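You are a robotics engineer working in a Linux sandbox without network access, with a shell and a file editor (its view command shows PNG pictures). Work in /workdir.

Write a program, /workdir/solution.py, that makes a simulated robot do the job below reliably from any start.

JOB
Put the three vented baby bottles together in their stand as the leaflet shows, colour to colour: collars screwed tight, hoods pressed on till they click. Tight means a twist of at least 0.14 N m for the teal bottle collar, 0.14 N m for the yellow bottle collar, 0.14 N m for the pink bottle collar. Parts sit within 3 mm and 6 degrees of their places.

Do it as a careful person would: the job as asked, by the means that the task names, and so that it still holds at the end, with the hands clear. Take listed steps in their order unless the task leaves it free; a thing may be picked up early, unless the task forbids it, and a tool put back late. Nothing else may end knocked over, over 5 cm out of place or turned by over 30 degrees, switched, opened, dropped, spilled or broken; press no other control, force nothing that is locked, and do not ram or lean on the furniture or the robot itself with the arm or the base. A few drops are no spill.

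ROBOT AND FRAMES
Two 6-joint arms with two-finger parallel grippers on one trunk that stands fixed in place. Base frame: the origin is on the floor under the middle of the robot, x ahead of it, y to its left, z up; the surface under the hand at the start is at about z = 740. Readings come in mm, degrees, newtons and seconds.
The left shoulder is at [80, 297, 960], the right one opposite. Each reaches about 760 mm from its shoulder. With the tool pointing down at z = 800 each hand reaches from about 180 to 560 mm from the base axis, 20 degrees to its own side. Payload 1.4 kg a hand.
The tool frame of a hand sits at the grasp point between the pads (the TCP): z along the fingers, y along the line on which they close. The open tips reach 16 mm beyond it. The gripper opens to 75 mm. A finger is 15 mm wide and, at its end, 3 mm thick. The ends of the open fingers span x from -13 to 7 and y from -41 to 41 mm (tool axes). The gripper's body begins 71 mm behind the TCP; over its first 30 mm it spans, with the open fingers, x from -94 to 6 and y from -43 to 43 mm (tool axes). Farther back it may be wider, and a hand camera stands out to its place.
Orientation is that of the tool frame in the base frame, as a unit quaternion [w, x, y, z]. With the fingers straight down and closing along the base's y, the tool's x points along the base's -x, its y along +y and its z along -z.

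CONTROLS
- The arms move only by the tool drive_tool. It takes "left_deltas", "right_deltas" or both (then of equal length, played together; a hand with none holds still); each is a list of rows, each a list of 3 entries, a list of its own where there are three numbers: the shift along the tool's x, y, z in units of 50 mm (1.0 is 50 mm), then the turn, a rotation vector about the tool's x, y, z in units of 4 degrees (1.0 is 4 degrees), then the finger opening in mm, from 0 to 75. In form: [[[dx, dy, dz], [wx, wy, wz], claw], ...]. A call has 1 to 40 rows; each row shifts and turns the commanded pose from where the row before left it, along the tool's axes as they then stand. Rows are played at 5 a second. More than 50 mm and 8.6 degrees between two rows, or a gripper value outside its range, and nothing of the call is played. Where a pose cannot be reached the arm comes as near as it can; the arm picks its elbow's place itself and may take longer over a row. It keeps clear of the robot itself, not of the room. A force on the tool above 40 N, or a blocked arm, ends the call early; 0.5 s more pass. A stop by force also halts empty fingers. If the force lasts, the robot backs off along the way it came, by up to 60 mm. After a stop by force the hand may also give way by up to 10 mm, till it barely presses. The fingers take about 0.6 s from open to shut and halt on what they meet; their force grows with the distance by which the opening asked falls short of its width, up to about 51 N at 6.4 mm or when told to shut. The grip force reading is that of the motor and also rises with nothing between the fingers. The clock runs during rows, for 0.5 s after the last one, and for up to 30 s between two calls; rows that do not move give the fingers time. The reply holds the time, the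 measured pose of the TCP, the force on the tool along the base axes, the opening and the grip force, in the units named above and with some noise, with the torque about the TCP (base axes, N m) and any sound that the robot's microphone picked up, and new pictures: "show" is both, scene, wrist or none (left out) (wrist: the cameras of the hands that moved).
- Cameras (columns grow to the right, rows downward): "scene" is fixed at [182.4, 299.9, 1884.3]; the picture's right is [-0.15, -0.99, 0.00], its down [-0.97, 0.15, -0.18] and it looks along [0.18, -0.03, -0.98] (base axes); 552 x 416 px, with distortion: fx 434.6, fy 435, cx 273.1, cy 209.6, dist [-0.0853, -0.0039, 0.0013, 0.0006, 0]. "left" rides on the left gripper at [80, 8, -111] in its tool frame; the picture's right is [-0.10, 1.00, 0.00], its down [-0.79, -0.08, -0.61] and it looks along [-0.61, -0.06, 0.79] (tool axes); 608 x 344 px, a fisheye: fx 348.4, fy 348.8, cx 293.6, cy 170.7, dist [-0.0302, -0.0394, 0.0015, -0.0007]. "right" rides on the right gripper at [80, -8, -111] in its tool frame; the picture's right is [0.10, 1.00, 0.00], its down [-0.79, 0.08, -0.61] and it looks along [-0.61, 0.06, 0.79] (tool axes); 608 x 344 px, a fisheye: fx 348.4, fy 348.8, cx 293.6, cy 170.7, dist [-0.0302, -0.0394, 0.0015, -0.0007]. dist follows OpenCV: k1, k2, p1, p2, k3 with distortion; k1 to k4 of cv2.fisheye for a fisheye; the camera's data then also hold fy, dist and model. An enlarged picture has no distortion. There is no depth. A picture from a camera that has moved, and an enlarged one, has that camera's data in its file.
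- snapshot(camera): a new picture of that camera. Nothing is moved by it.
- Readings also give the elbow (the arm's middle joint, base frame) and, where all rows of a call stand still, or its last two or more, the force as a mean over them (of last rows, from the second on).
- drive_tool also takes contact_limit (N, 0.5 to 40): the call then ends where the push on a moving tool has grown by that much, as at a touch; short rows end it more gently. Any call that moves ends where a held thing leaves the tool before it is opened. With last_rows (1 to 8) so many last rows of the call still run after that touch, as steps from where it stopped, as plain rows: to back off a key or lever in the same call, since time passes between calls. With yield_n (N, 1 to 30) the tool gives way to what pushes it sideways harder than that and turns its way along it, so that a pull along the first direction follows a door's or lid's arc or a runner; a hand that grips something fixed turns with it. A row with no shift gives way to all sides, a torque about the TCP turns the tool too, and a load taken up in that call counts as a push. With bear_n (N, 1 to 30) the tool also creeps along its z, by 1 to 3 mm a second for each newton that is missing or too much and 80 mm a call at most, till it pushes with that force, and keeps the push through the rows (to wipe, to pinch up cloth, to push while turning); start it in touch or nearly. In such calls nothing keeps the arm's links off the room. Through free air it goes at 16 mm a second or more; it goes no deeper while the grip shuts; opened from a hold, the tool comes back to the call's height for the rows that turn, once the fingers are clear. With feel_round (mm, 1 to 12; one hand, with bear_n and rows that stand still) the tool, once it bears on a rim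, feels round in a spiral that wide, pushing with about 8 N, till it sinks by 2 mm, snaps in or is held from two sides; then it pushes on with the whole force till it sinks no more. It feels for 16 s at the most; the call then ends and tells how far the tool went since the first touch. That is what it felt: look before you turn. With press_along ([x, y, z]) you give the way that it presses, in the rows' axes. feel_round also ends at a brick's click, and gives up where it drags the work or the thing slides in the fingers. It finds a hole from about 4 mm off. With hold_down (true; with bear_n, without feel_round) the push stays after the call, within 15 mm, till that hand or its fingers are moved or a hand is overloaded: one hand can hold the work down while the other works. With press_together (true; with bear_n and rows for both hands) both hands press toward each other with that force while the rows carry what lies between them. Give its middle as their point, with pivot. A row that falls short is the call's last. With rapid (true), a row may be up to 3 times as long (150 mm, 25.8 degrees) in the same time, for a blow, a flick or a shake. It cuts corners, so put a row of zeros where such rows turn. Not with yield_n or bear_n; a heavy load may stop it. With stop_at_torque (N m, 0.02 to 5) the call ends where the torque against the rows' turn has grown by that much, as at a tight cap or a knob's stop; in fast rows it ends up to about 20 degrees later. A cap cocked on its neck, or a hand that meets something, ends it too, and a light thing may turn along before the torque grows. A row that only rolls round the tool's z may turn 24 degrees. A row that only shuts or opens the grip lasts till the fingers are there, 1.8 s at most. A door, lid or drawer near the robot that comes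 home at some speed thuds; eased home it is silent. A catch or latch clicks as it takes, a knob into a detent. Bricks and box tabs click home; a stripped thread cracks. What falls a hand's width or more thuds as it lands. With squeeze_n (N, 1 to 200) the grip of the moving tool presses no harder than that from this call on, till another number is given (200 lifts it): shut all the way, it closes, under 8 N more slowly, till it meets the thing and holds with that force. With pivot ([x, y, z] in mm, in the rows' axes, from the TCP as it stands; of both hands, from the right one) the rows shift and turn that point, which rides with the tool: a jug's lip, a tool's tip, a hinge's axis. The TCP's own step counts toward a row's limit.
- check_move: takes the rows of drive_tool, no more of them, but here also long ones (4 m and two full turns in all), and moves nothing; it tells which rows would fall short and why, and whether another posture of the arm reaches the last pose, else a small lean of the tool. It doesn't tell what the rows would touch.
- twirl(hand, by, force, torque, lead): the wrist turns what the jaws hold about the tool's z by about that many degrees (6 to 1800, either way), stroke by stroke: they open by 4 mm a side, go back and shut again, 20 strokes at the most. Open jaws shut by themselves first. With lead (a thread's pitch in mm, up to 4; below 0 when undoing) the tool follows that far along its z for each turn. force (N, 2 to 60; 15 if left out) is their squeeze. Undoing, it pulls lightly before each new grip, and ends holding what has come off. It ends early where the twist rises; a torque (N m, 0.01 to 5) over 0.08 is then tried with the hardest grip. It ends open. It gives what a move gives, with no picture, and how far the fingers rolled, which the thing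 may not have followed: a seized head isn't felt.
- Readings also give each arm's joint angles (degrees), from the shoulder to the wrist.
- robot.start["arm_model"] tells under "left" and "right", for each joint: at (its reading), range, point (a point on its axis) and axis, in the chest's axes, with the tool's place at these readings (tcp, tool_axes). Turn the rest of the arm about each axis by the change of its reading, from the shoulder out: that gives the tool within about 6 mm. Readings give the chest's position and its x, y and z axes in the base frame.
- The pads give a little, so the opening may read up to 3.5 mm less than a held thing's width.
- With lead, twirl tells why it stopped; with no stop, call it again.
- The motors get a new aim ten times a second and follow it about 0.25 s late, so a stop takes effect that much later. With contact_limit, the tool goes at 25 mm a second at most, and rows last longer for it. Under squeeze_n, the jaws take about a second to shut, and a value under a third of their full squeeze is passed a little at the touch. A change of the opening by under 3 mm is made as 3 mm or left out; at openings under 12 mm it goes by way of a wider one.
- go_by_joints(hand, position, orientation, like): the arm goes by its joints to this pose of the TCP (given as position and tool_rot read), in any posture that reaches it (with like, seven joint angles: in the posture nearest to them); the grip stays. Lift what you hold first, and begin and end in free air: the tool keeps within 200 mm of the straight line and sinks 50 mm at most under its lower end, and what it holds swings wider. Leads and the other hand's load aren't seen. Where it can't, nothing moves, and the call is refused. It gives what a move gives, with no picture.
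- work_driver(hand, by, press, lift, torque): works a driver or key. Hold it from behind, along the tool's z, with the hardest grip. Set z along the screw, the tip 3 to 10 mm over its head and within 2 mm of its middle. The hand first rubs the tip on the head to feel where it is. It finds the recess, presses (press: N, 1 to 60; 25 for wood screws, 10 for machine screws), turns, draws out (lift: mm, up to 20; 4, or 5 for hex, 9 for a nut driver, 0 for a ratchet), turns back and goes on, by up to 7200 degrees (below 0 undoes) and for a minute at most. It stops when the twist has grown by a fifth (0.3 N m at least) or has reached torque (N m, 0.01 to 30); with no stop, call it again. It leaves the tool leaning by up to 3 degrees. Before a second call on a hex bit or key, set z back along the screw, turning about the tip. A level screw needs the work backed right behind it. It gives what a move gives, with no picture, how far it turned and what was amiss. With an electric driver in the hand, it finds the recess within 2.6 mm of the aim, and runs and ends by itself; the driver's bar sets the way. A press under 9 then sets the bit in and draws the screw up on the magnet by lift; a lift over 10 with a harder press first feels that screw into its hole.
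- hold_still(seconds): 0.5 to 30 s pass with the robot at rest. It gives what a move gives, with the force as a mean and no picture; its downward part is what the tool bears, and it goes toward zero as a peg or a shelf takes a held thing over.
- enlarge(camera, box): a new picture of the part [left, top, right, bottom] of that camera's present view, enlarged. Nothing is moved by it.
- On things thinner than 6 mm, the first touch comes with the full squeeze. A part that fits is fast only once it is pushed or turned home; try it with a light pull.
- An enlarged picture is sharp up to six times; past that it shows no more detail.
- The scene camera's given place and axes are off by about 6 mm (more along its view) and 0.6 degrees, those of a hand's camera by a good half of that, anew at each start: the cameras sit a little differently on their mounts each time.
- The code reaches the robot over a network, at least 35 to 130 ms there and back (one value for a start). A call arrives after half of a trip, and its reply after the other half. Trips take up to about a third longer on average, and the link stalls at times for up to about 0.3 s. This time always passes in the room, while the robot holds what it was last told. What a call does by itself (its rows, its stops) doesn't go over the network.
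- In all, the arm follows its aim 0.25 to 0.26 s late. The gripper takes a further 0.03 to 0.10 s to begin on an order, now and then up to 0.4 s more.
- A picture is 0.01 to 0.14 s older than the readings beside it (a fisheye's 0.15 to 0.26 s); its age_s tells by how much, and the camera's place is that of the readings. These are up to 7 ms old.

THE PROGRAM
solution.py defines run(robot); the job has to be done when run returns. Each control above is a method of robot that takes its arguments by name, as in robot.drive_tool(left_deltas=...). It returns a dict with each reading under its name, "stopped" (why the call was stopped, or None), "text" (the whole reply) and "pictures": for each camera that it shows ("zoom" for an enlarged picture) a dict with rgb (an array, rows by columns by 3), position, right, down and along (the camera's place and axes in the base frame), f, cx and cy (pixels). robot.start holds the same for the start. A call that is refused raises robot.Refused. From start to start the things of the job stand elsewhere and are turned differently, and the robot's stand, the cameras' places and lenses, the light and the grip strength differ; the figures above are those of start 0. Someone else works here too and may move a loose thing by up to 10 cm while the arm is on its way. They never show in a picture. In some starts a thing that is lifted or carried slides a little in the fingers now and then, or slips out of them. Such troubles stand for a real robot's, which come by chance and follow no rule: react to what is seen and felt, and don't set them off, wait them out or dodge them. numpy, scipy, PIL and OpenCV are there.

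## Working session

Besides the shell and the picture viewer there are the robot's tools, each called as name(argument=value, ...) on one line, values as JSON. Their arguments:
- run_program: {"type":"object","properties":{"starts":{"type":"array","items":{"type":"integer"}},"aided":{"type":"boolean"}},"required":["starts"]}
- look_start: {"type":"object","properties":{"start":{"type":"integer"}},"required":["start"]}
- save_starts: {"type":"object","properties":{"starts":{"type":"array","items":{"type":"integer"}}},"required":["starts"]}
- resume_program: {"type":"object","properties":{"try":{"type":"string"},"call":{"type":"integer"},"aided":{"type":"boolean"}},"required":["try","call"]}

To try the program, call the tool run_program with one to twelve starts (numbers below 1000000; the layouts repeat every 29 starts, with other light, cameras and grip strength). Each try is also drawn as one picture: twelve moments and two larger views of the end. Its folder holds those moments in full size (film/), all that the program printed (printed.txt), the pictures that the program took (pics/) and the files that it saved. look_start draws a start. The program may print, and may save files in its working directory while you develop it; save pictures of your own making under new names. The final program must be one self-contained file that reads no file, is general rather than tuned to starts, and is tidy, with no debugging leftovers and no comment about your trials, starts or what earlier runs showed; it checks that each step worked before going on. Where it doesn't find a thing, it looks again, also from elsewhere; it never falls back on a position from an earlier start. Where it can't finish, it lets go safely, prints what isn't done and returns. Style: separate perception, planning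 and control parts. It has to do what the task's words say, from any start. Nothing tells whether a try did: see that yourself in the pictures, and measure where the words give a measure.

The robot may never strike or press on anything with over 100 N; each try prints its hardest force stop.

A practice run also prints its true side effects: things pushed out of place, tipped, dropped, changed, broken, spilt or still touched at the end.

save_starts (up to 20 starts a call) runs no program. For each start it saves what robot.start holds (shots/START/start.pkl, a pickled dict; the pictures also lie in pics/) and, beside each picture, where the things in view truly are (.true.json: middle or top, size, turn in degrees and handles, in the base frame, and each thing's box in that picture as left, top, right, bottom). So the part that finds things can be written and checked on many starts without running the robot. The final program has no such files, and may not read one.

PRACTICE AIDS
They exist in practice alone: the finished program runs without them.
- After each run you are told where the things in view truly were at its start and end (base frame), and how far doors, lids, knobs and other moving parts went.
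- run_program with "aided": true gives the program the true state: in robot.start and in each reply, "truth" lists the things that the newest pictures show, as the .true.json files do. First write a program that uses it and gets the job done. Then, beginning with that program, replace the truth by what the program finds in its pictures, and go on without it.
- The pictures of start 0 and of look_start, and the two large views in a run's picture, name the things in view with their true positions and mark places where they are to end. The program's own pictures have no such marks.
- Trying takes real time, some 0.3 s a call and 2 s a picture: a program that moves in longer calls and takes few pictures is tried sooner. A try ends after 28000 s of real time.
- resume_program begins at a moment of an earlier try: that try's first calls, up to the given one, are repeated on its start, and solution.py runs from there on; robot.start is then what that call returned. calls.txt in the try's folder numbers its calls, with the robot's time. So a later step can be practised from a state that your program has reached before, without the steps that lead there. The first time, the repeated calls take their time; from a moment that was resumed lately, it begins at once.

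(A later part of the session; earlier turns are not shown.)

```bash
cd /workdir && python3 mont.py tmp/m.jpg 2 1.0 runs/053_start25/v0575.jpg runs/053_start25/v0577.jpg runs/053_start25/v0579.jpg runs/053_start25/v0588.jpg runs/053_start25/v0590.jpg runs/053_start25/v0594.jpg; cat src/c_finding.py
```

```text
# ======================================================================================
# Perception, part 2: finding things by their colour and confirming them by their edges.
# ======================================================================================

COLOURS = ("teal", "yellow", "pink")
HUES = {"teal": (180, 16, 0.2), "pink": (13, 22, 0.18), "yellow": (-72, 18, 0.24)}
MATERIALS = {"bottle": "white", "capped": "white", "vent": "blue", "teat": "yellow"}
OTHER_TILTS = {"well": (), "bottle": (90, 180), "capped": (90,), "vent": (78, 180), "teat": (108,),
               "collar": (90, 180), "hood": (92, 180)}
SHOULDER = 92.0
WALL = -470.0
RACK_HEIGHT = 82.0
HANGING = RACK_HEIGHT - 66.5


def ramp(values, low, high):
    return np.clip((values - low) / (high - low), 0, 1).astype(np.float32)


class Palette:
    """How well each pixel of a view matches each material, with the blue table as the white balance."""

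    def __init__(self, view):
        logs = np.log(cv2.GaussianBlur(view.rgb.astype(np.float32), (0, 0), 0.7) + 8)
        chroma, light = logs[..., 0] - logs[..., 1] + 1j * (logs[..., 2] - logs[..., 1]), logs.max(2)
        table = (np.abs(chroma - (-0.2 + 0.13j)) < 0.16) & (light > 3.7)
        if table.mean() > 0.02:
            chroma = chroma - np.median(chroma.real[table]) - 1j * np.median(chroma.imag[table]) + (-0.2 + 0.13j)
        light = light - (np.median(light[table]) if table.mean() > 0.02 else 4.6)
        self.chroma = chroma - (0.02 - 0.07j)
        depth, lit = np.abs(self.chroma), ramp(light, -1.5, -1.1)
        self.maps = {name: self.near_hue(hue, width) * ramp(depth, 0.7 * least, 1.3 * least) * lit
                     for name, (hue, width, least) in HUES.items()}
        bluish = self.near_hue(140, 14) * lit
        self.maps["blue"] = bluish * ramp(depth + 0.15 * np.clip(light, -0.4, 0.7), 0.39, 0.47)
        self.maps["table"] = bluish * ramp(depth, 0.1, 0.18) * (1 - self.maps["blue"])
        greenish = ramp((self.chroma * np.exp(130j * DEG)).real, 0.045, 0.085)
        self.maps["green"] = greenish * ramp(-depth, -0.3, -0.22) * ramp(light, -0.4, -0.1)
        self.maps["white"] = (1 - greenish) * ramp(-depth, -0.22, -0.14) * ramp(light, -0.1, 0.25)
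        self.maps["paper"] = ramp(self.chroma.real, -0.1, -0.04) * ramp(light, -0.1, 0.25)

    def near_hue(self, hue, width):
        return ramp(-np.abs(np.angle(self.chroma * np.exp(-1j * hue * DEG))), -(width + 8) * DEG, -width * DEG)


def material(body):
    return MATERIALS.get(body.kind, body.colour)


def resting(part, xy, tilt=0.0, yaw=0.0):
    """A part at rest on the table with its middle over xy and its axis tilted toward the yaw."""
    axis, lowest = UP * np.cos(tilt) + heading(yaw) * np.sin(tilt), part.shape.corners @ [-np.sin(tilt), np.cos(tilt)]
    return part.moved(np.r_[xy - axis[:2] * part.shape.height / 2, TABLE - lowest.min()], axis)


def stands(body):
    return abs(body.axis[2]) > 0.999 and not hangs(body)


def sway_of(body):
    """By how much a part may have swung or rolled."""
    return 0 if stands(body) else 4.5 * DEG


def hangs(body):
    return body.kind == "vent" and body.axis[2] > 0.9 and body.foot[2] > TABLE + 8


def colour_share(view, body, others, image):
    """How much of a body, just inside its outline, is marked in an image; None if too little of it shows."""
    edges = Edges.of(view, body, others)
    pixels = edges.pixels - edges.across * max(1.5, 2 / view.pixel_size(body.middle()))
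    pixels = pixels[edges.outline & ((edges.points - body.foot) @ body.axis < SHOULDER)]
    return float(sample(image, pixels).mean()) if len(pixels) >= 12 else None


def has_its_colour(view, body, others):
    return (colour_share(view, body, others, view.palette().maps[material(body)]) or 0) > 0.5


def miscoloured(view, body, others):
    """Whether a coloured part plainly has one of the other colours."""
    return body.kind not in MATERIALS and any((colour_share(view, body, others, view.palette().maps[colour]) or 0) > 0.6
                                              for colour in besides(COLOURS, body.colour))


def blot_out(view, body, image):
    rings = heading(np.arange(0, 360, 20) * DEG) @ body.axes().T
    circles = [view.project(body.at(h) + (r + 1) * rings) for r, h in body.shape.corners]
    if (body.middle() - view.eye) @ view.axes[:, 2] > 40:
        for pair in zip(circles, circles[1:]):
            cv2.fillConvexPoly(image, cv2.convexHull(np.vstack(pair).round().astype(np.int32)), 0)


def band_colour(view, bottle, others):
    """The colour of the band round a bottle's shoulder, where the view shows it plainly."""
    out = heading(np.arange(0, 360, 8) * DEG) @ bottle.axes().T
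    band, wall = bottle.at(76.8) + 26.3 * out, bottle.at(68) + 26.3 * out
    plain = view.clear(view.project(band)) & (np.linalg.norm(view.project(band) - view.project(wall), axis=1) > 3)
    plain &= (unit(view.eye - band) * out).sum(1) > 0.25
    for screen in others:
        plain[plain] = ~screen.screens(band[plain], view.eye)
    if plain.sum() >= 5:
        chroma = view.palette().chroma
        tints = np.array([sample(np.dstack([chroma.real, chroma.imag]).astype(np.float32), view.project(points[plain]))
                          for points in (band, wall)])
        tint = np.median(tints[0] - tints[1], axis=0) @ [1, 1j]
        for colour in COLOURS:
            if abs(tint) > 0.12 and abs(np.angle(tint * np.exp(-1j * HUES[colour][0] * DEG))) < 28 * DEG:
                return colour
    return None


class Slab:
    """A flat rectangle, given by its middle and its two half sides."""

    def __init__(self, middle, first, second):
        self.frame = np.array([middle, first, second], float)

    def placed(self, xy, yaw):
        middle, first, second = self.frame @ rot_z(yaw).T
        return Slab(middle + [*xy, TABLE], first, second)

    def points(self, spacing):
        a, b = (np.linspace(-1, 1, int(2 * np.linalg.norm(side) / spacing) + 2) for side in self.frame[1:])
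        return np.array([(1, *pair) for pair in itertools.product(a, b)]) @ self.frame

    def coordinates(self, points):
        middle, first, second = self.frame
        return (points - middle) @ np.linalg.inv([first, second, unit(np.cross(first, second))])

    def screens(self, points, eye):
        near, far = self.coordinates(points), self.coordinates(eye)
        crossing = near + (far - near) * near[:, 2:] / (near[:, 2:] - far[2] + 1e-9)
        return (near[:, 2] * far[2] < 0) & (np.abs(crossing[:, :2]) < 1).all(1)


RACK = [Slab((0, 0, RACK_HEIGHT), (25, 0, 0), (0, 89, 0)), Slab((0, 0, 3), (39, 0, 0), (0, 90, 0)),
        Slab((0, 88, 42), (25, 0, 0), (0, 0, 40)), Slab((0, -88, 42), (25, 0, 0), (0, 0, 40))]
LEAFLET = [Slab((72, 0, 130), (72, 0, 130), (0, 210, 0)), Slab((75, 0, 2), (75, 0, 0), (0, 210, 0))]


class Plan:
    """Views redrawn as seen from above, in layers at different heights over the table."""

    CELL = 3.0
    LOW, HIGH, BORDER = np.array([135.0, -600.0]), np.array([850.0, 800.0]), 30

    def __init__(self, views):
        self.views, self.layers = views, {}
        self.maps = [{name: image.copy() for name, image in view.palette().maps.items()} for view in views]
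        steps = (np.arange(low, high, self.CELL) for low, high in zip(self.LOW, self.HIGH))
        self.cells = np.stack(np.meshgrid(*steps, indexing="ij"), -1)
        self.inner = ((self.cells > self.LOW + self.BORDER) & (self.cells < self.HIGH - self.BORDER)).all(-1)

    def layer(self, height, name=None):
        """In how many views each cell shows this material, or without a name shows at all."""
        if height not in self.layers:
            points = np.dstack([self.cells, np.full(self.cells.shape[:2], TABLE + height)])
            pixels = [view.project(points) for view in self.views]
            self.layers[height] = [(p, view.clear(p) & ((points - view.eye) @ view.axes[:, 2] > 20))
                                   for view, p in zip(self.views, pixels)]
        if (height, name) not in self.layers:
            self.layers[height, name] = sum(shown * (np.float32(1) if name is None else sample(maps[name], p))
                                            for maps, (p, shown) in zip(self.maps, self.layers[height]))
        return self.layers[height, name]

    def grid(self, radius):
        steps = np.arange(-int(radius / self.CELL), int(radius / self.CELL) + 1) * self.CELL
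        return np.stack(np.meshgrid(steps, steps, indexing="ij"), -1)

    def overlap(self, height, name, stencil):
        return cv2.filter2D(self.layer(height, name), -1, stencil.astype(np.float32), borderType=cv2.BORDER_CONSTANT)

    def likeness(self, body):
        """How much each cell looks as if this body, given with its middle over the origin, stood there."""
        grid = self.grid(np.hypot(body.shape.radius, np.hypot(*body.axis[:2]) * body.shape.height / 2) + 10)
        merit, shown, cells = 0, 0, 1e-9
        for height in range(8, 108, 10):
            inside = body.shape.contains((np.dstack([grid, np.full(grid.shape[:2], TABLE + height)]) - body.foot)
                                         @ body.axes()).astype(np.uint8)
            if inside.any():
                halo = cv2.dilate(inside, np.ones((7, 7))) - cv2.dilate(inside, np.ones((3, 3)))
                merit += self.overlap(height, material(body), inside - 0.6 * halo * (inside.sum() / halo.sum()))
                shown += self.overlap(height, None, inside)
                cells += inside.sum()
        return merit / np.maximum(shown, 0.7 * cells)

    def fixture(self, expected, ruled_out=(), near=None):
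        """The best place and yaw for patches (height, material, x, y, half depth, half width), and its merit."""
        half_width = max(patch[5] for patch in expected)
        grid, room, best = self.grid(half_width + 45), self.cells[..., 1] > WALL + half_width, (0, None, None)
        if near is not None:
            room &= np.linalg.norm(self.cells - near, axis=-1) < 50

        def share(yaw, height, name, x, y, *half):
            stencil = (np.abs(grid @ rot_z(yaw)[:2, :2] - (x, y)) < half).all(-1)
            return self.overlap(height, name, stencil) / (self.overlap(height, None, stencil) + 0.2 * stencil.sum())

        for yaw in np.arange(-40, 40.1, 2.5) * DEG:
            merit = np.prod([room] + [share(yaw, *patch) for patch in expected]
                            + [1 - 0.4 * share(yaw, *patch) for patch in ruled_out], axis=0)
            best = max(best, (merit.max(), self.cells.reshape(-1, 2)[merit.argmax()], yaw), key=lambda found: found[0])
        return best


def find_fixtures(views):
    """The slabs of the drying rack and of the leaflet on its easel."""
    plan = Plan(views)
    rack = plan.fixture([(RACK_HEIGHT, "green", 0, 0, 25, 89), (3, "green", 0, 0, 39, 90)])
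    face = [(0, "paper", 14, 0, 14, 205), (0, "table", -10, 0, 10, 205), (120, "paper", 66, 0, 20, 205)]
    ends = [patch for s in (-1, 1) for patch in ((0, "table", 16, s * 198, 14, 12), (40, "table", 30, s * 198, 14, 12),
                                                 (0, "paper", 8, s * 230, 8, 15))]
    leaflet = plan.fixture(face, ends, near=plan.fixture(face)[1])
    return [[slab.placed(*found[1:]) for slab in slabs] if found[0] > 0.05 else []
            for slabs, found in ((RACK, rack), (LEAFLET, leaflet))]


def confirm(view, guess, others):
    """Fits a guessed part to the view; returns how well its whole outline is borne out, and the part."""
    edges = Edges.of(view, guess, others)
    if edges.outline.sum() < 14:
        return 0, guess
    steps = np.arange(-6, 6.1, min(1.5, 1.5 * view.pixel_size(guess.foot)))
    shifts = np.array(list(itertools.product(steps, steps, [0])))
    moves = view.project(guess.middle() + shifts) - view.project(guess.middle())
    guess = guess.moved(guess.foot + shifts[edges.evidence(view, edges.pixels + moves[:, None]).argmax()])
    fit = Fit(view, guess, others, (4, 4, 0.5), sway_of(guess))
    return fit.quality * min(1, 0.25 + fit.shown), fit.body


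def seek(view, guess, others, turns, shifts, spread, pivot, squash=np.eye(3)):
    """The best fit of a part that may be off its guess by one of the turns (about its pivot) and one of the shifts."""
    def fitted(body):
        return Fit(view, body, others, spread, 4 * DEG, pivot=pivot, squash=squash)

    best, guesses = fitted(guess), []
    if best.quality < 0.75:
        for vector in turns:
            axis = turn(vector) @ guess.axis
            turned = guess.moved(guess.at(pivot) - pivot * axis, axis)
            edges = Edges.of(view, turned, others, 8, squash=squash)
            if len(edges) >= 10:
                merits = edges.evidence(view, view.project(edges.points + shifts[:, None]))
                guesses.append((merits.max(), turned.moved(turned.foot + shifts[merits.argmax()])))
    for _, body in sorted(guesses, key=lambda pair: -pair[0])[:4]:
        best = max(best, fitted(body), key=lambda fit: fit.quality + 0.1 * (fit is best))
    return best


def clash(a, b):
    """Whether two parts would take up the same room."""
    spans = [np.array([body.at(h) for h in np.linspace(0.2, 0.8, 4) * body.shape.height]) for body in (a, b)]
    nearest = np.linalg.norm((spans[0][:, None] - spans[1])[..., :2], axis=2).min()
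    return nearest < 0.7 * max(a.shape.radius, b.shape.radius) + 6


def overlap_in(view, a, b):
    """Whether two parts would cover much the same pixels of a view."""
    heads = [view.project(body.at(75) if body.kind == "vent" else body.middle()) for body in (a, b)]
    return np.linalg.norm(heads[0] - heads[1]) * view.pixel_size(a.foot) < max(a.shape.radius, b.shape.radius)


def has_support(body, slabs):
    """Whether a part is on the table, or else has the rack's top under its head."""
    return not hangs(body) or any(np.linalg.norm(slab.points(4) - body.at(67), axis=1).min() < 19 for slab in slabs[:1])


def likely_places(plan, part, toppled):
    """Places where a part could be at rest, upright or else toppled, the likeliest by colour first."""
    if toppled:
        models = [resting(part, (0, 0), tilt * DEG, yaw * DEG) for tilt in OTHER_TILTS[part.kind]
                  for yaw in (range(0, 360, 15) if tilt < 180 else [0])]
    else:
        models = [resting(part, (0, 0))]
        if part.kind == "vent":
            models.append(models[0].moved(models[0].foot + HANGING * UP))
    guesses = []
    for model in models:
        merit = cv2.GaussianBlur(plan.likeness(model), (0, 0), 0.7)
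        peaks = (merit == cv2.dilate(merit, np.ones((9, 9)))) & (merit > 0.25) & plan.inner
        guesses += [(m, model.moved(model.foot + [*xy, 0])) for m, xy in zip(merit[peaks], plan.cells[peaks])]
    return [guess for _, guess in sorted(guesses, key=lambda pair: -pair[0])]


def find_parts(plan, wanted, known, slabs, toppled_too=False):
    """Parts like the wanted ones that a view shows besides the known ones, with their merits."""
    view, maps, found, parts = plan.views[0], plan.maps[0], [], {}
    for body in known:
        blot_out(view, body, maps[material(body)])
    for part, toppled in itertools.product(wanted, {False, toppled_too}):
        guesses = (guess for guess in likely_places(plan, part, toppled)
                   if has_support(guess, slabs) and not any(clash(guess, body) for body in known))
        count = 36 if toppled else 6 if part.colour else 16
        fits = [confirm(view, guess, known + slabs) for guess in itertools.islice(guesses, count)]
        needs_band = toppled and material(part) == "white"
        found += [(merit, body) for merit, body in fits if not needs_band or band_colour(view, body, known + slabs)]
    for merit, body in sorted(found, key=lambda pair: -pair[0] - 0.1 * hangs(pair[1])):
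        if merit > 0.62 and not any(clash(body, other) for other in (*parts, *known)):
            if (colour_share(view, body, [*parts, *known, *slabs], maps[material(body)]) or 0) > 0.55:
                parts[body] = merit
                blot_out(view, body, maps[material(body)])
    return parts
```

View /workdir/tmp/m.jpg

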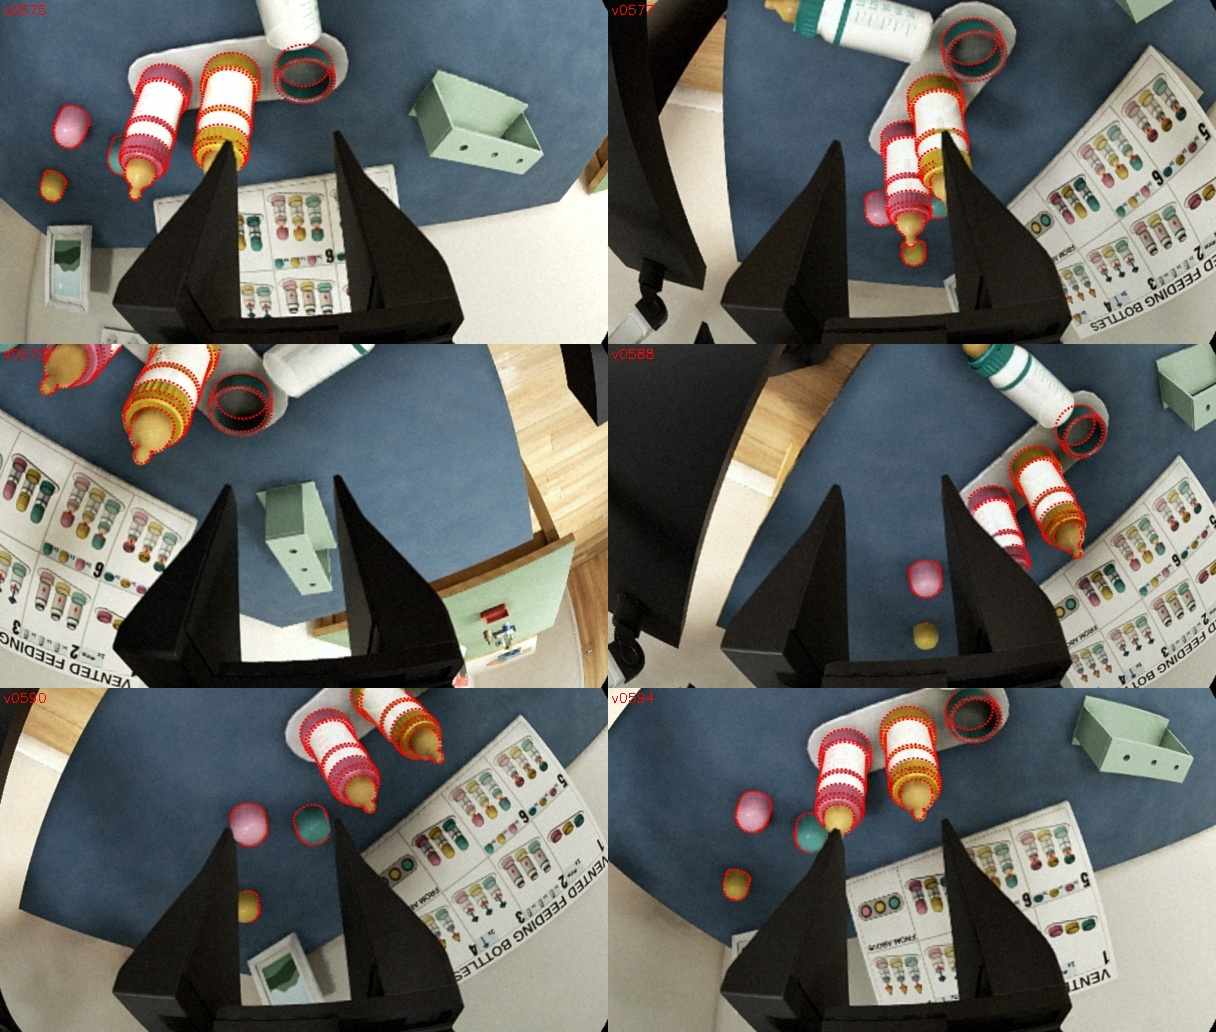

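```bash
cd /workdir && wc -l src/*.py && cat src/a_geometry.py src/f_planning.py
```

```text
   199 src/a_geometry.py
   364 src/b_vision.py
   305 src/c_finding.py
   163 src/d_atlas.py
   290 src/e_eyes.py
   363 src/f_planning.py
   182 src/g_control.py
   508 src/h_job.py
  2374 total
import collections
import contextlib
import copy
import functools
import itertools

import cv2
import numpy as np
from scipy.linalg import block_diag
from scipy.spatial.transform import Rotation

# ======================================================================================
# Geometry: rotations and the arms' kinematics. Lengths are in mm, angles in radians.
# ======================================================================================

TABLE = 740.0
UP = np.array([0.0, 0.0, 1.0])
DEG = np.pi / 180
SIDES = {"left": -1, "right": 1}
POINTING_DOWN = np.diag([-1.0, 1.0, -1.0])
UPPER_ARM = 264.0
FOREARM = np.array([245.0, 0.0, 60.0])
WRIST_LINK = 74.0
WRIST_TO_TCP = np.array([44.0, 0.0, 166.3])
PINCH = np.array([1.5, 0.0, 11.0])
WIDEST = 75.0
JOINT_LOW = np.array([-110, -70, 27, -83, -80, -112]) * DEG
JOINT_HIGH = np.array([110, 110, 165, 84, 80, 112]) * DEG


def rot(axis, angle):
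    """Rotation matrices about one of the three axes, for an angle or an array of angles."""
    i, j = (axis + 1) % 3, (axis + 2) % 3
    matrix = np.zeros(np.shape(angle) + (3, 3))
    matrix[..., axis, axis] = 1
    matrix[..., i, i] = matrix[..., j, j] = np.cos(angle)
    matrix[..., j, i] = np.sin(angle)
    matrix[..., i, j] = -matrix[..., j, i]
    return matrix


rot_x, rot_y, rot_z = (functools.partial(rot, axis) for axis in range(3))


def turn(vector):
    """The rotation matrix of a rotation vector."""
    return cv2.Rodrigues(np.array(vector, float))[0]


def turn_of(matrix):
    """The rotation vector of a rotation matrix."""
    return Rotation.from_matrix(matrix).as_rotvec()


def unit(v):
    return v / (np.linalg.norm(v, axis=-1, keepdims=True) + 1e-12)


def swing(a, b):
    """The shortest rotation that takes direction a to direction b."""
    return turn(unit(np.cross(a, b) + [1e-9, 0, 0]) * angle_between(a, b))


def angle_between(a, b):
    return np.arctan2(np.linalg.norm(np.cross(a, b)), np.dot(a, b))


def heading(azimuth):
    return rot_z(azimuth)[..., 0]


def flat_distance(a, b):
    return float(np.hypot(a[0] - b[0], a[1] - b[1]))


def tool_axes(azimuth, lean):
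    """The tool with its jaws closing level and its fingers leaning from plumb toward the azimuth."""
    return rot_z(azimuth) @ rot_y(-lean) @ POINTING_DOWN


def arm_base(side):
    return np.array([60.0, -300.0 * SIDES[side], 960.0])


def link_axes(q):
    """The axes of the link between the pitch joint and the wrist point."""
    return rot_z(q[..., 0]) @ rot_y(q[..., 1:4].sum(-1) - np.pi)


def skeleton(side, q):
    """Shoulder, elbow, pitch joint, wrist point, TCP and tool axes of the ideal arm."""
    link, q = link_axes(q), np.moveaxis(q, -1, 0)
    plane = rot_z(q[0])
    shoulder = arm_base(side) + plane[..., 0] * 20
    elbow = shoulder + (plane @ rot_y(q[1]))[..., 2] * UPPER_ARM
    pitch_joint = elbow + plane @ rot_y(q[1] + q[2] - np.pi / 2) @ FOREARM
    wrist = pitch_joint - link[..., 2] * WRIST_LINK
    axes = link @ rot_x(-q[4]) @ rot_z(-q[5]) @ POINTING_DOWN
    return shoulder, elbow, pitch_joint, wrist, wrist + axes @ WRIST_TO_TCP, axes


def forward(side, q):
    return skeleton(side, q)[4:]


def inverse(side, tcp, axes):
    """Joint angles of the ideal arm with its elbow up; not a number beyond its reach."""
    wrist = tcp - axes @ WRIST_TO_TCP - arm_base(side)
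    azimuth = np.arctan2(wrist[..., 1], wrist[..., 0])
    hand = rot_z(-azimuth) @ axes @ POINTING_DOWN
    pitch, sway = np.arctan2(hand[..., 0, 2], hand[..., 2, 2]), np.arcsin(np.clip(hand[..., 1, 2], -1, 1))
    rolled = rot_x(sway) @ rot_y(-pitch) @ hand
    out = np.hypot(wrist[..., 0], wrist[..., 1]) + np.sin(pitch) * WRIST_LINK - 20
    up = wrist[..., 2] + np.cos(pitch) * WRIST_LINK
    cosine = (UPPER_ARM ** 2 + out ** 2 + up ** 2 - FOREARM @ FOREARM) / (2 * UPPER_ARM * np.hypot(out, up))
    shoulder = np.arctan2(out, up) - np.arccos(np.where(np.abs(cosine) < 1, cosine, np.nan))
    forearm = np.arctan2(np.cos(shoulder) * UPPER_ARM - up, out - np.sin(shoulder) * UPPER_ARM)
    elbow = forearm + np.arctan2(FOREARM[2], FOREARM[0]) + np.pi / 2 - shoulder
    return np.stack([azimuth, shoulder, elbow, pitch + np.pi - shoulder - elbow, sway,
                     -np.arctan2(rolled[..., 1, 0], rolled[..., 0, 0])], -1)


def freedom(q):
    """How far the joint nearest to one of its limits is from it; negative where there are no such angles."""
    return np.nan_to_num(np.minimum(q - JOINT_LOW, JOINT_HIGH - q).min(-1), nan=-1)


def jacobian(side, q, point=None):
    """How a point riding with the tool (rows 0-2) and the tool's turn (rows 3-5) follow the joints."""
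    shoulder, elbow, pitch_joint, wrist, tcp, axes = skeleton(side, q)
    across = rot_z(q[0])[:, 1]
    joint_axes = np.array([UP, across, across, across, -link_axes(q)[:, 0], axes[:, 2]])
    pivots = np.array([arm_base(side), shoulder, elbow, pitch_joint, wrist, wrist])
    return np.vstack([np.cross(joint_axes, (tcp if point is None else point) - pivots).T, joint_axes.T])


def weight_torques(side, q):
    """Roughly the torque (N m) with which the arm's own weight loads each joint."""
    shoulder, elbow, pitch_joint, wrist, _, axes = skeleton(side, q)
    masses = np.array([1.5, 1.0, 0.45, 1.1])
    centres = np.stack([(shoulder + elbow) / 2, (elbow + pitch_joint) / 2, wrist, wrist + 70 * axes[..., 2]], -2)
    plane, torques = rot_z(q[..., 0]), np.zeros(q.shape)
    for k, pivot in enumerate((shoulder, elbow, pitch_joint)):
        torques[..., k + 1] = ((centres[..., k:, :] - pivot[..., None, :]) @ plane)[..., 0] @ masses[k:]
    torques[..., 4] = -70 * masses[3] * np.sin(q[..., 4]) * np.cos(q[..., 1:4].sum(-1) - np.pi)
    return torques * 9.81e-3


class ArmModel:
    """Where an arm and its camera truly are for given motor readings.

    The errors: 6 joint offsets, 4 flexes under weight, 6 plays, the base's shift (3) and tilt (2),
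    and the camera mount's shift (3) and turn (3).
    """

    OFFSET, FLEX, PLAY = slice(0, 6), slice(6, 10), slice(10, 16)
    SHIFT, TILT, MOUNT = slice(16, 19), slice(19, 21), slice(21, 27)
    EXPECTED = np.r_[np.zeros(6), np.array([0, 0, 0.25, 1.4]) * DEG,
                     np.array([0.11, 0.08, 0.02, 0.04, 0.18, 0.07]) * DEG, 0, 0, 0, 0, -0.8 * DEG, np.zeros(6)]
    SPREAD = np.r_[np.array([1.5, 1.5, 1.5, 3, 3, 3, 0.06, 0.1, 0.4, 0.8]) * DEG, np.full(6, 0.06 * DEG),
                   12, 12, 5, 0.7 * DEG, 0.7 * DEG, 4, 3, 4, np.full(3, 0.4 * DEG)]

    def __init__(self, side, errors=None):
        self.side = side
        self.errors = self.EXPECTED.copy() if errors is None else errors
        s = SIDES[side]
        u, _, v = np.linalg.svd(np.array([[0.098 * s, 0.995, 0], [-0.787, 0.078 * s, -0.612],
                                          [-0.609, 0.06 * s, 0.791]]).T)
        self.nominal_mount = np.array([80.5, -8.0 * s, -111.0]), u @ v

    def bend(self, q, slack):
        e = self.errors
        return e[self.OFFSET] + np.r_[0, e[self.FLEX], 0] * weight_torques(self.side, q) - e[self.PLAY] * slack

    def mount(self):
        e = self.errors[self.MOUNT]
        return self.nominal_mount[0] + e[:3], turn(e[3:]) @ self.nominal_mount[1]

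    def shift(self, q):
        """The base's shift as it shows at the hand: along a stretched arm only so much of it does."""
        along = (rot_z(q[..., 0]) @ rot_y(q[..., 1] + q[..., 2] / 2 - 7 * DEG))[..., 2]
        outward, most = along @ self.errors[self.SHIFT], 39 * np.sin(q[..., 2] / 2 - 9 * DEG)
        return self.errors[self.SHIFT] + along * (np.clip(outward, -most, most) - outward)[..., None]

    def tool(self, q, slack=0):
        tcp, axes = forward(self.side, q + self.bend(q, slack))
        base, tilt = arm_base(self.side), turn(np.r_[self.errors[self.TILT], 0])
        return base + self.shift(q) + (tcp - base) @ tilt.T, tilt @ axes

    def camera(self, q, slack=0):
        (tcp, axes), (place, view) = self.tool(q, slack), self.mount()
        return tcp + axes @ place, axes @ view

    def joints(self, tcp, axes, slack=0):
        """The readings at which the tool truly has this pose."""
        base, tilt, q = arm_base(self.side), turn(np.r_[self.errors[self.TILT], 0]), JOINT_HIGH
        for _ in range(3):
            q = inverse(self.side, base + (tcp - base - self.shift(q)) @ tilt, tilt.T @ axes)
        return q - self.bend(q - self.errors[self.OFFSET], slack)


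# ======================================================================================
# Planning: how to hold each part, which arm takes it, and the ways between the things.
# ======================================================================================

class Setback(Exception):
    """A step did not work out; the job looks again and retries it."""


LEANS = np.array([-30, -20, -10, 0, 8, 15, 22, 28, 34, 40, 45, 49, 52, 55, 64]) * DEG
SIDE_LEANS = np.array([-150, -135, -120, -105, -90, -75, -60, -45, 78, 90, 105, 120, 135, 150]) * DEG
APPROACH = 75.0
HEADROOM = 14.0
PARKED = {"left": np.array([65, -35, 130, 70, 0, 0]) * DEG, "right": np.array([-12, -35, 130, 70, 0, 0]) * DEG}
WAITING = {"left": np.array([25, -12, 108, 72, 0, 0]) * DEG, "right": np.array([-5, -12, 108, 72, 0, 0]) * DEG}
LOOKOUTS = {"left": np.array([(-20, -10, 110, 76, 0, -20), (-32, 10, 82, 76, -10, -40), (-10, 20, 70, 70, 0, -15),
                              (-8, 10, 82, 76, 0, -40), (2, 20, 72, 76, 10, 5), (20, 18, 80, 62, 0, -40)]) * DEG,
            "right": np.array([(40, -10, 102, 76, 0, 40), (30, 20, 72, 76, -10, 0), (0, 10, 90, 70, 0, -40),
                               (-10, -10, 110, 76, 10, -20)]) * DEG}

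Move = collections.namedtuple("Move", "cost side part held spot")
Move.__doc__ = "An arm takes a part so that it sits as held in the tool's frame; spot is a stopover, if any."


def opening_for(place):
    """How far the fingers open round a part at a place; round an upright vent, wider than its flange."""
    return 54.0 if place.kind == "vent" and place.axis[2] > 0.9 else HANDLING[place.kind].width + 18


def in_hand(part, lean, height=None):
    """A part in the frame of the tool that pinches it with this lean against its axis."""
    axis = UP @ tool_axes(0, lean)
    height = height or HANDLING[part.kind].grip + 2.2 * ramp(lean ** 2, 0, (50 * DEG) ** 2)
    return part.moved(PINCH - axis * height, axis)


def holds(part):
    """The ways to hold a part that serve to set it into its place."""
    return [in_hand(part, lean) for lean in LEANS]


def side_holds(part):
    """More ways to hold a part, which only serve to lay it down elsewhere; a vent may be taken by its tube."""
    if part.kind != "vent":
        return [in_hand(part, lean, HANDLING[part.kind].grip) for lean in SIDE_LEANS]
    return [in_hand(part, lean * DEG) for lean in (-42, 78, 88, 97)] + [
        in_hand(part, lean, height) for lean in SIDE_LEANS if not -50 * DEG < lean < 85 * DEG for height in (36, 17)]


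def ways_to_lie(part):
    return [resting(part, part.middle()[:2], OTHER_TILTS[part.kind][0] * DEG, yaw * DEG) for yaw in range(0, 360, 45)]


def ways_to_tip(part):
    """Places on the rim of its foot from which a squat part that is let go falls upright."""
    yaws = range(-90, 91, 45) if part.kind in ("teat", "collar", "hood") else ()
    return [resting(part, part.foot[:2], 30 * DEG, yaw * DEG) for yaw in yaws]


def comes_to_stand(place):
    return place.axis[2] > 0.8


def centred(held):
    """A part in the tool's frame, once the closing fingers have brought it square and to their middle."""
    height, axis = pinched_at(held), unit(held.axis * [1, 0, 1])
    return held.moved(held.at(height) * [1, 0, 1] - height * axis, axis)


def carrying(held, place, axes, spins=0.0):
    """The tool's pose nearest to these axes that has the held part at a place, then spun round the part's axis."""
    frame = place.axes()
    axes = frame @ rot_z(spins) @ frame.T @ swing(axes @ held.axis, place.axis) @ axes
    return place.foot - axes @ held.foot, axes


def way_out(place, axes):
    """The shift that takes a part clear of the table, of what it sits in or of what it lies under."""
    if place.kind == "vent" and abs(place.axis[2]) < 0.9:
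        return HEADROOM * UP - axes[..., 2] * [90, 90, 8]
    if place.foot[2] < TABLE + 4 or place.axis[2] < 0.9:
        return HEADROOM * UP - 20 * axes[..., 2]
    return (HEADROOM + HANDLING[place.kind].entry) * UP


def filled(corners, spacing):
    """Points on all lines between the corners of a convex body."""
    share = np.linspace(0, 1, 40)[:, None, None, None]
    points = (corners[:, None] * share + corners * (1 - share)).reshape(-1, 3)
    return points[np.unique(np.round(points / spacing), axis=0, return_index=True)[1]]


def box(low, high):
    return np.array(list(itertools.product(*zip(low, high))), float)


@functools.lru_cache(maxsize=None)
def hand_points(side, opening):
    """Points on the fingers, the gripper's body and its camera, in the tool's frame."""
    finger = np.vstack([filled(piece, spacing) for piece, spacing in zip(FINGER_PIECES, (3, 9, 22))])
    fingers = [(finger + [0, opening / 2, 0]) * [1, sign, 1] for sign in (-1, 1)]
    body = filled(box((-74, -30, -230), (-14, 30, -90)), 30)
    bracket = np.linspace((0, 0, -125), (87, -8 * SIDES[side], -124), 10)
    camera = bracket[-1] + filled(box([-12] * 3, [12] * 3), 12) @ rot_y(38 * DEG)
    return np.vstack([*fingers, body, camera, bracket])


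WRIST_POINTS = np.vstack([filled(box((25, -30, -30), (92, 30, 30)), 20),
                          filled(box((-34, -38, 40), (34, 38, 108)), 30)])


def strain(q):
    """How awkward postures are: near a joint's limit, with the wrist far round or the elbow almost straight."""
    margin = freedom(q)
    cost = (8 * DEG / np.maximum(margin, DEG)) ** 2 + (q[..., 4] / (45 * DEG)) ** 2 + (q[..., 5] / (110 * DEG)) ** 2
    cost += (np.maximum(58 * DEG - q[..., 2], 0) / (10 * DEG)) ** 2
    return np.where(margin > 2.5 * DEG, cost, np.inf)


class Terrain:
    """How high things stand over each spot of the table, grown by several margins."""

    CELL, CORNER, SIZE = 2.0, np.array([60.0, -700.0]), np.array([440, 780])
    MARGINS = np.array([0, 2, 4, 7, 11, 16, 24])
    PENALTIES = np.array([300, 50, 16, 6, 2.2, 0.8, 0.25, 0])

    def __init__(self, points, wall):
        heights = np.zeros(self.SIZE, np.float32)
        np.maximum.at(heights, self.cells(points), points[:, 2])
        x, y = self.CORNER[:, None, None] + self.CELL * np.indices(self.SIZE)
        heights[(x < 165) & (np.abs(y) < 425)] = 895
        heights[np.hypot(x - 60, np.abs(y) - 300) < 62] = 1010
        heights[(y < wall) | (x > 900) | (x > 790) & (y < -280)] = 1200
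        discs = (cv2.getStructuringElement(cv2.MORPH_ELLIPSE, (m // 2 * 2 + 1,) * 2) for m in self.MARGINS)
        self.levels = np.dstack([cv2.dilate(heights, disc) + m for disc, m in zip(discs, self.MARGINS.tolist())])

    def cells(self, points):
        index = np.clip(((points[..., :2] - self.CORNER) / self.CELL + 0.5).astype(int), 0, self.SIZE - 1)
        return index[..., 0], index[..., 1]

    def crowding(self, points, table_weights=1.0):
        """A cost for each set of points that grows as it nears something."""
        kept = (points[..., 2:] > self.levels[self.cells(points)]).all(-2).sum(-1)
        over_table = np.searchsorted(self.MARGINS, ((points[..., 2] - TABLE + 3) * table_weights - 3).min(-1))
        return self.PENALTIES[np.minimum(kept, over_table)]

    def cost(self, cloud, tcps, axes):
        """The crowding of points in a tool's frame at some poses; the fingertips may brush the table."""
        return self.crowding(tcps[..., None, :] + cloud @ axes.swapaxes(-1, -2), 1 + 11 * ramp(cloud[:, 2], -30, 0))

    def arm_cost(self, cloud, q, tcps, axes):
        """The same with the housings of the wrist's motors, for the postures that go with the poses."""
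        wrist = (tcps - axes @ WRIST_TO_TCP)[..., None, :] + WRIST_POINTS @ link_axes(np.nan_to_num(q)).swapaxes(-1, -2)
        return np.maximum(self.cost(cloud, tcps, axes), self.crowding(wrist))

    def sight_cost(self, eyes, point):
        """A cost for each eye whose line of sight to a point is cut."""
        lines = point + unit(eyes - point)[..., None, :] * np.arange(45, 260, 6)[:, None]
        return np.minimum(self.crowding(lines, 9.0), 20) / 4


class Planner:
    """Chooses grips, stopovers and routes from what the eyes know."""

    RAISE, UNFOLD = np.array([(0, -1, 0, 0.8, 0, 0), (0, 0, -1, 0.8, 0, 0)]) * DEG
    LIFTS = np.array([(0, 0), (4, 0), (9, 0), (15, 0), (23, 0), (5, 8), (10, 18), (14, 32)])
    SPINS = np.arange(360, 0, -6) * DEG
    DIRECT, AWKWARD, HOPELESS = 22.0, 70.0, 200.0

    def __init__(self, eyes, arms):
        self.eyes, self.arms, self.wall = eyes, arms, WALL
        self.failed_grips = []

    def reluctance(self, side, held):
        """A cost for a grip like those that have failed more than once since the job last got on."""
        failures = sum(side == failed_side and held.kind == failed.kind and angle_between(held.axis, failed.axis) < 0.17
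                       for failed_side, failed in self.failed_grips)
        return 8 * max(failures - 1, 0)

    def terrain(self, without=None, more=()):
        """The terrain of all things but a part itself and those on one plumb line with it."""
        bodies = self.eyes.atlas.bodies + self.eyes.stacked()
        self.wall = min([self.wall] + [body.foot[1] - 110 for body in bodies if self.eyes.merits.get(body, 0) > 2])
        ring = heading(np.arange(0, 360, 3) * DEG)
        plates = [well.at(8) + radius * ring for well in self.eyes.known("well") for radius in (36, 45)]
        bodies = [body for body in bodies if without is None or flat_distance(body.middle(), without.middle()) > 12]
        return Terrain(np.vstack([np.zeros((1, 3)), *plates, *more]
                                 + [thing.points(2.5) for thing in bodies + self.eyes.slabs]), self.wall)

    def cloud(self, arm):
        hand = hand_points(arm.side, round(arm.gap))
        return np.vstack([hand, arm.held.points(8)]) if arm.held else hand

    def spin_costs(self, side, held, place, terrain, approach=True, lift=True):
        """The cost of holding a part at a place at each spin, with the empty hand's approach and the lift out."""
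        model, cloud = self.arms[side].model, hand_points(side, opening_for(place))
        tcps, axes = carrying(held, place, np.eye(3), self.SPINS)
        poses = np.array([tcps + way_out(place, axes)] * lift
                         + [tcps - k * APPROACH * axes[..., 2] for k in ((0, 0.4, 1) if approach else (0,))])
        q = model.joints(poses, axes)
        costs = strain(q).max(0)
        fit = np.isfinite(costs)
        if fit.any():
            costs[fit] += terrain.arm_cost(cloud, q[:, fit], poses[:, fit], axes[fit]).max(0)
            costs[fit] += terrain.sight_cost(poses[-1, fit] + axes[fit] @ model.mount()[0], place.at(pinched_at(held)))
            if abs(place.axis[2]) < 0.9:
                costs[fit] += terrain.cost(held.points(8), poses[0, fit], axes[fit])
        return costs, axes

    def stance(self, side, held, place, terrain=None):
        """The least cost of having a held part at a place, and the tool's axes for it."""
        costs, axes = self.spin_costs(side, held, place, terrain or self.terrain(place))
        return costs.min(), axes[costs.argmin()]

    def grips(self, place, terrain=None, ways=holds):
        """For each arm and each way to hold it, the cost of having a part at this place."""
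        terrain = terrain or self.terrain(place)
        return np.array([[self.stance(side, held, place, terrain)[0] for held in ways(place)] for side in SIDES])

    def seatings(self, seat):
        """The same for a seat. Leaning far out, a camera can't tell distance and a wrist can't press hard;
        leaning back, the part hides its seat."""
        steep = {"teat": (34, 50), "collar": (34, 50), "hood": (38, 58)}.get(seat.kind, (42, 75))
        return self.grips(seat) + 30 * ramp(LEANS / DEG, *steep) + 30 * ramp(-LEANS / DEG, 3, 28)

    def move(self, part, costs, spot=None, ways=holds):
        """The best of the grips that have these costs."""
        costs = costs + (((LEANS - 12 * DEG) / (25 * DEG)) ** 2 if ways is holds else 5)
        costs += [[self.reluctance(side, held) for held in ways(part)] for side in SIDES]
        arm, way = np.unravel_index(costs.argmin(), costs.shape)
        return Move(costs.min(), list(SIDES)[arm], part, ways(part)[way], spot)

    def free_spots(self, part, terrain, count):
        """Upright places for a part on free table, the roomiest and most central first."""
        spots = np.array(list(itertools.product(range(270, 531, 20), range(-240, 461, 20), [TABLE])))
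        costs = np.hypot(spots[:, 0] - 370, spots[:, 1] * 0.6) / 50
        for radius, height, weight in ((28, 1, 1), (50, 1, 0.01), (75, 50, 0.01), (110, 60, 0.005)):
            disc = np.vstack([heading(np.arange(24) * 15 * DEG) * radius * k for k in (1, 0.5)])
            costs += weight * terrain.crowding(spots[:, None] + disc + height * UP, 99.0)
        chosen = []
        for spot in spots[np.argsort(costs)]:
            if len(chosen) < count and all(flat_distance(spot, other.foot) > 45 for other in chosen):
                chosen.append(part.moved(spot, UP))
        return chosen

    def best_move(self, errands):
        """The best first move for any of the errands (part, seat, added cost) and its seat; by stopovers if need be."""
        grips, seatings, tips = map(functools.lru_cache(maxsize=None), (self.grips, self.seatings, ways_to_tip))
        choices = [(self.move(part, grips(part) + seatings(seat) + extra), seat) for part, seat, extra in errands]
        part, seat, extra = min(errands, key=lambda each: grips(each[0]).min() + seatings(each[1]).min() + each[2])
        terrain = self.terrain(part)

        def best():
            return min(choices, key=lambda choice: choice[0].cost)

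        def onward(spot):
            return self.move(spot, grips(spot, terrain, holds) + seatings(seat)).cost + extra + 6

        def shift(start, goal, rest, ways):
            return self.move(start, grips(start, terrain, ways) + grips(goal, terrain, ways) + rest, goal, ways)

        def ways_up(start, spot):
            tipped = itertools.product(() if comes_to_stand(start) else tips(spot), (holds, side_holds))
            return [shift(start, spot, onward(spot), holds)] + [
                shift(start, goal, onward(spot) + 6, ways) for goal, ways in tipped]

        for spot in self.free_spots(part, terrain, 6 if stands(part) else 3) if best()[0].cost > self.DIRECT else ():
            choices += [(move, seat) for move in ways_up(part, spot)]
        for spot in self.free_spots(part, terrain, 3) if best()[0].cost > self.AWKWARD else ():
            for laid in ways_to_lie(spot):
                rest = min(onward(laid), *(move.cost + 15 for move in ways_up(laid, spot))) + 15
                choices += [(shift(part, laid, rest, ways), seat) for ways in (holds, side_holds)]
        return best()

    def stopover(self, arm):
        """A place on the table for the part in an arm's hand: upright if that can be done."""
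        terrain = self.terrain()
        spots = self.free_spots(arm.held, terrain, 14)
        places = [(spot, 0) for spot in spots] + [(place, 50) for place in ways_to_lie(spots[0])]
        places += [(place, 8) for spot in spots[:3] for place in ways_to_tip(spot)]
        return min(places, key=lambda each: self.stance(arm.side, arm.held, each[0], terrain)[0] + each[1])[0]

    def can_seat(self, arm, seat):
        """Whether an arm can set its part on a seat as it holds it, or about as well as any grip could."""
        cost = self.stance(arm.side, arm.held, seat)[0]
        return cost < self.AWKWARD or cost < min(self.grips(seat).min() + self.DIRECT, self.HOPELESS)

    def stroke(self, side, held, place, terrain, approach):
        """The widest clockwise turn round a part's axis: its cost, the tool's axes at its start, and its angle."""
        costs, axes = self.spin_costs(side, held, place, terrain, approach=False, lift=False)
        ends = 0.3 * self.spin_costs(side, held, place, terrain, lift=False)[0] if approach else costs
        best = (np.inf, axes[0], 0)
        for steps in (25, 20, 16, 13, 10, 8, 6, 4):
            all_along = [np.roll(costs, -k) for k in range(steps + 1)]
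            worst = np.max(all_along + [ends, np.minimum(np.roll(ends, -steps), 20)], axis=0) + 60 / steps
            best = min(best, (worst.min(), axes[worst.argmin()], steps * 6 * DEG), key=lambda choice: choice[0])
        return best

    def screwing(self, collar):
        """The arm, the grip, the first axes and the angle of the strokes that run a collar down in the stand."""
        terrain, choices = self.terrain(collar), []
        for side, lean in itertools.product(SIDES, LEANS[LEANS > 0]):
            held = in_hand(collar, lean)
            cost, axes, angle = self.stroke(side, held, collar, terrain, approach=True)
            cost += ((lean - 14 * DEG) / (15 * DEG)) ** 2 + self.reluctance(side, held)
            choices.append((cost, side, held, axes, angle))
        best = min(choices, key=lambda choice: choice[0])
        if best[0] > self.HOPELESS:
            raise Setback(f"no way to turn the {collar}")
        return best[1:]

    def meeting(self, arm, helper):
        """Where an arm holds a bottle out: the place, the arm's axes and stroke, and its helper's grip and axes."""
        terrain, choices, s = self.terrain(), [], SIDES[arm.side]
        held = in_hand(arm.held, 90 * DEG, 32)
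        for x, y, z, bearing, tilt in itertools.product((340, 390), (20, 70), (900, 940, 980), (55, 80), (50, 65)):
            axis = UP * np.cos(tilt * DEG) - heading(s * bearing * DEG) * np.sin(tilt * DEG)
            place = arm.held.moved(np.array([x, -s * y, z]) - axis * HANDLING["capped"].grip, axis)
            cost, axes, angle = self.stroke(arm.side, arm.held, place, terrain, approach=False)
            costs, helper_axes = self.spin_costs(helper.side, held, place, terrain)
            cost += costs.min() + 3 * terrain.crowding(place.points(8) - 12 * UP) + z / 60
            choices.append((cost, place, axes, angle, held, helper_axes[costs.argmin()]))
        return min(choices, key=lambda choice: choice[0])[1:]

    def vantages(self, arm, body, near):
        """Postures near a given one from which a hand's camera sees a part from several sides, the best first."""
        point = body.at(0.7 * body.shape.height)
        bearing = np.arctan2(*(point - arm_base(arm.side))[1::-1])
        turns, leans, aside, far = np.array(list(itertools.product(
            np.arange(-60, 61, 20) * DEG, np.arange(-25, 46, 14) * DEG, (-0.36, 0.36) if arm.held else (0,),
            (260, 320, 400)))).T
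        axes = tool_axes(bearing + turns, leans)
        rays = np.einsum("nij,nj->ni", axes, unit(np.c_[np.full(len(far), -0.42), aside, np.ones(len(far))]))
        eyes = point - far[:, None] * rays
        tcps = eyes - axes @ arm.model.mount()[0]
        q, terrain, chosen = arm.model.joints(tcps, axes), self.terrain(), []
        costs = (strain(q) + np.nan_to_num(np.abs(q - near).max(1)) + leans ** 2 + far / 80
                 + np.maximum(900 - tcps[:, 2], 0) / 8 + 3 * terrain.arm_cost(self.cloud(arm), q, tcps - 15 * UP, axes)
                 + 2 * self.terrain(body).sight_cost(eyes, point))
        while len(chosen) < 3 and costs.min() < 100:
            chosen.append(q[costs.argmin()])
            costs = costs + 30 * ramp(rays @ rays[costs.argmin()], np.cos(35 * DEG), 1)
        return chosen

    def above(self, q):
        """Postures above a given one, reached by the shoulder and, where it is well bent, by the elbow too."""
        return q + self.LIFTS @ [self.RAISE, self.UNFOLD * ramp(q[2], 55 * DEG, 105 * DEG)]

    def route(self, arm, goal, more=()):
        """A path of joint angles to a goal that rises over whatever is in the way."""
        if not freedom(goal) > 0:
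            raise Setback("a place is out of reach")
        paths = []
        for first, last in itertools.product(self.above(arm.q), self.above(goal)):
            corners = np.clip([arm.q, first, last, goal], JOINT_LOW, JOINT_HIGH)
            legs = np.vstack([np.linspace(a, b, n) for a, b, n in zip(corners, corners[1:], (6, 24, 6))])
            paths.append(np.vstack([(legs[:-2] + legs[1:-1] + legs[2:]) / 3, goal]))
        tcps, axes = arm.model.tool(np.array(paths))
        crowding = self.terrain(more=more).arm_cost(self.cloud(arm), np.array(paths), tcps - 10 * UP, axes)
        steps = sum(np.linalg.norm(np.diff(track, axis=1, prepend=track[:, :1]), axis=2)
                    for track in (tcps, 60 * axes[..., 2]))
        return paths[(steps * (1 + 6 * crowding)).sum(1).argmin()]
```

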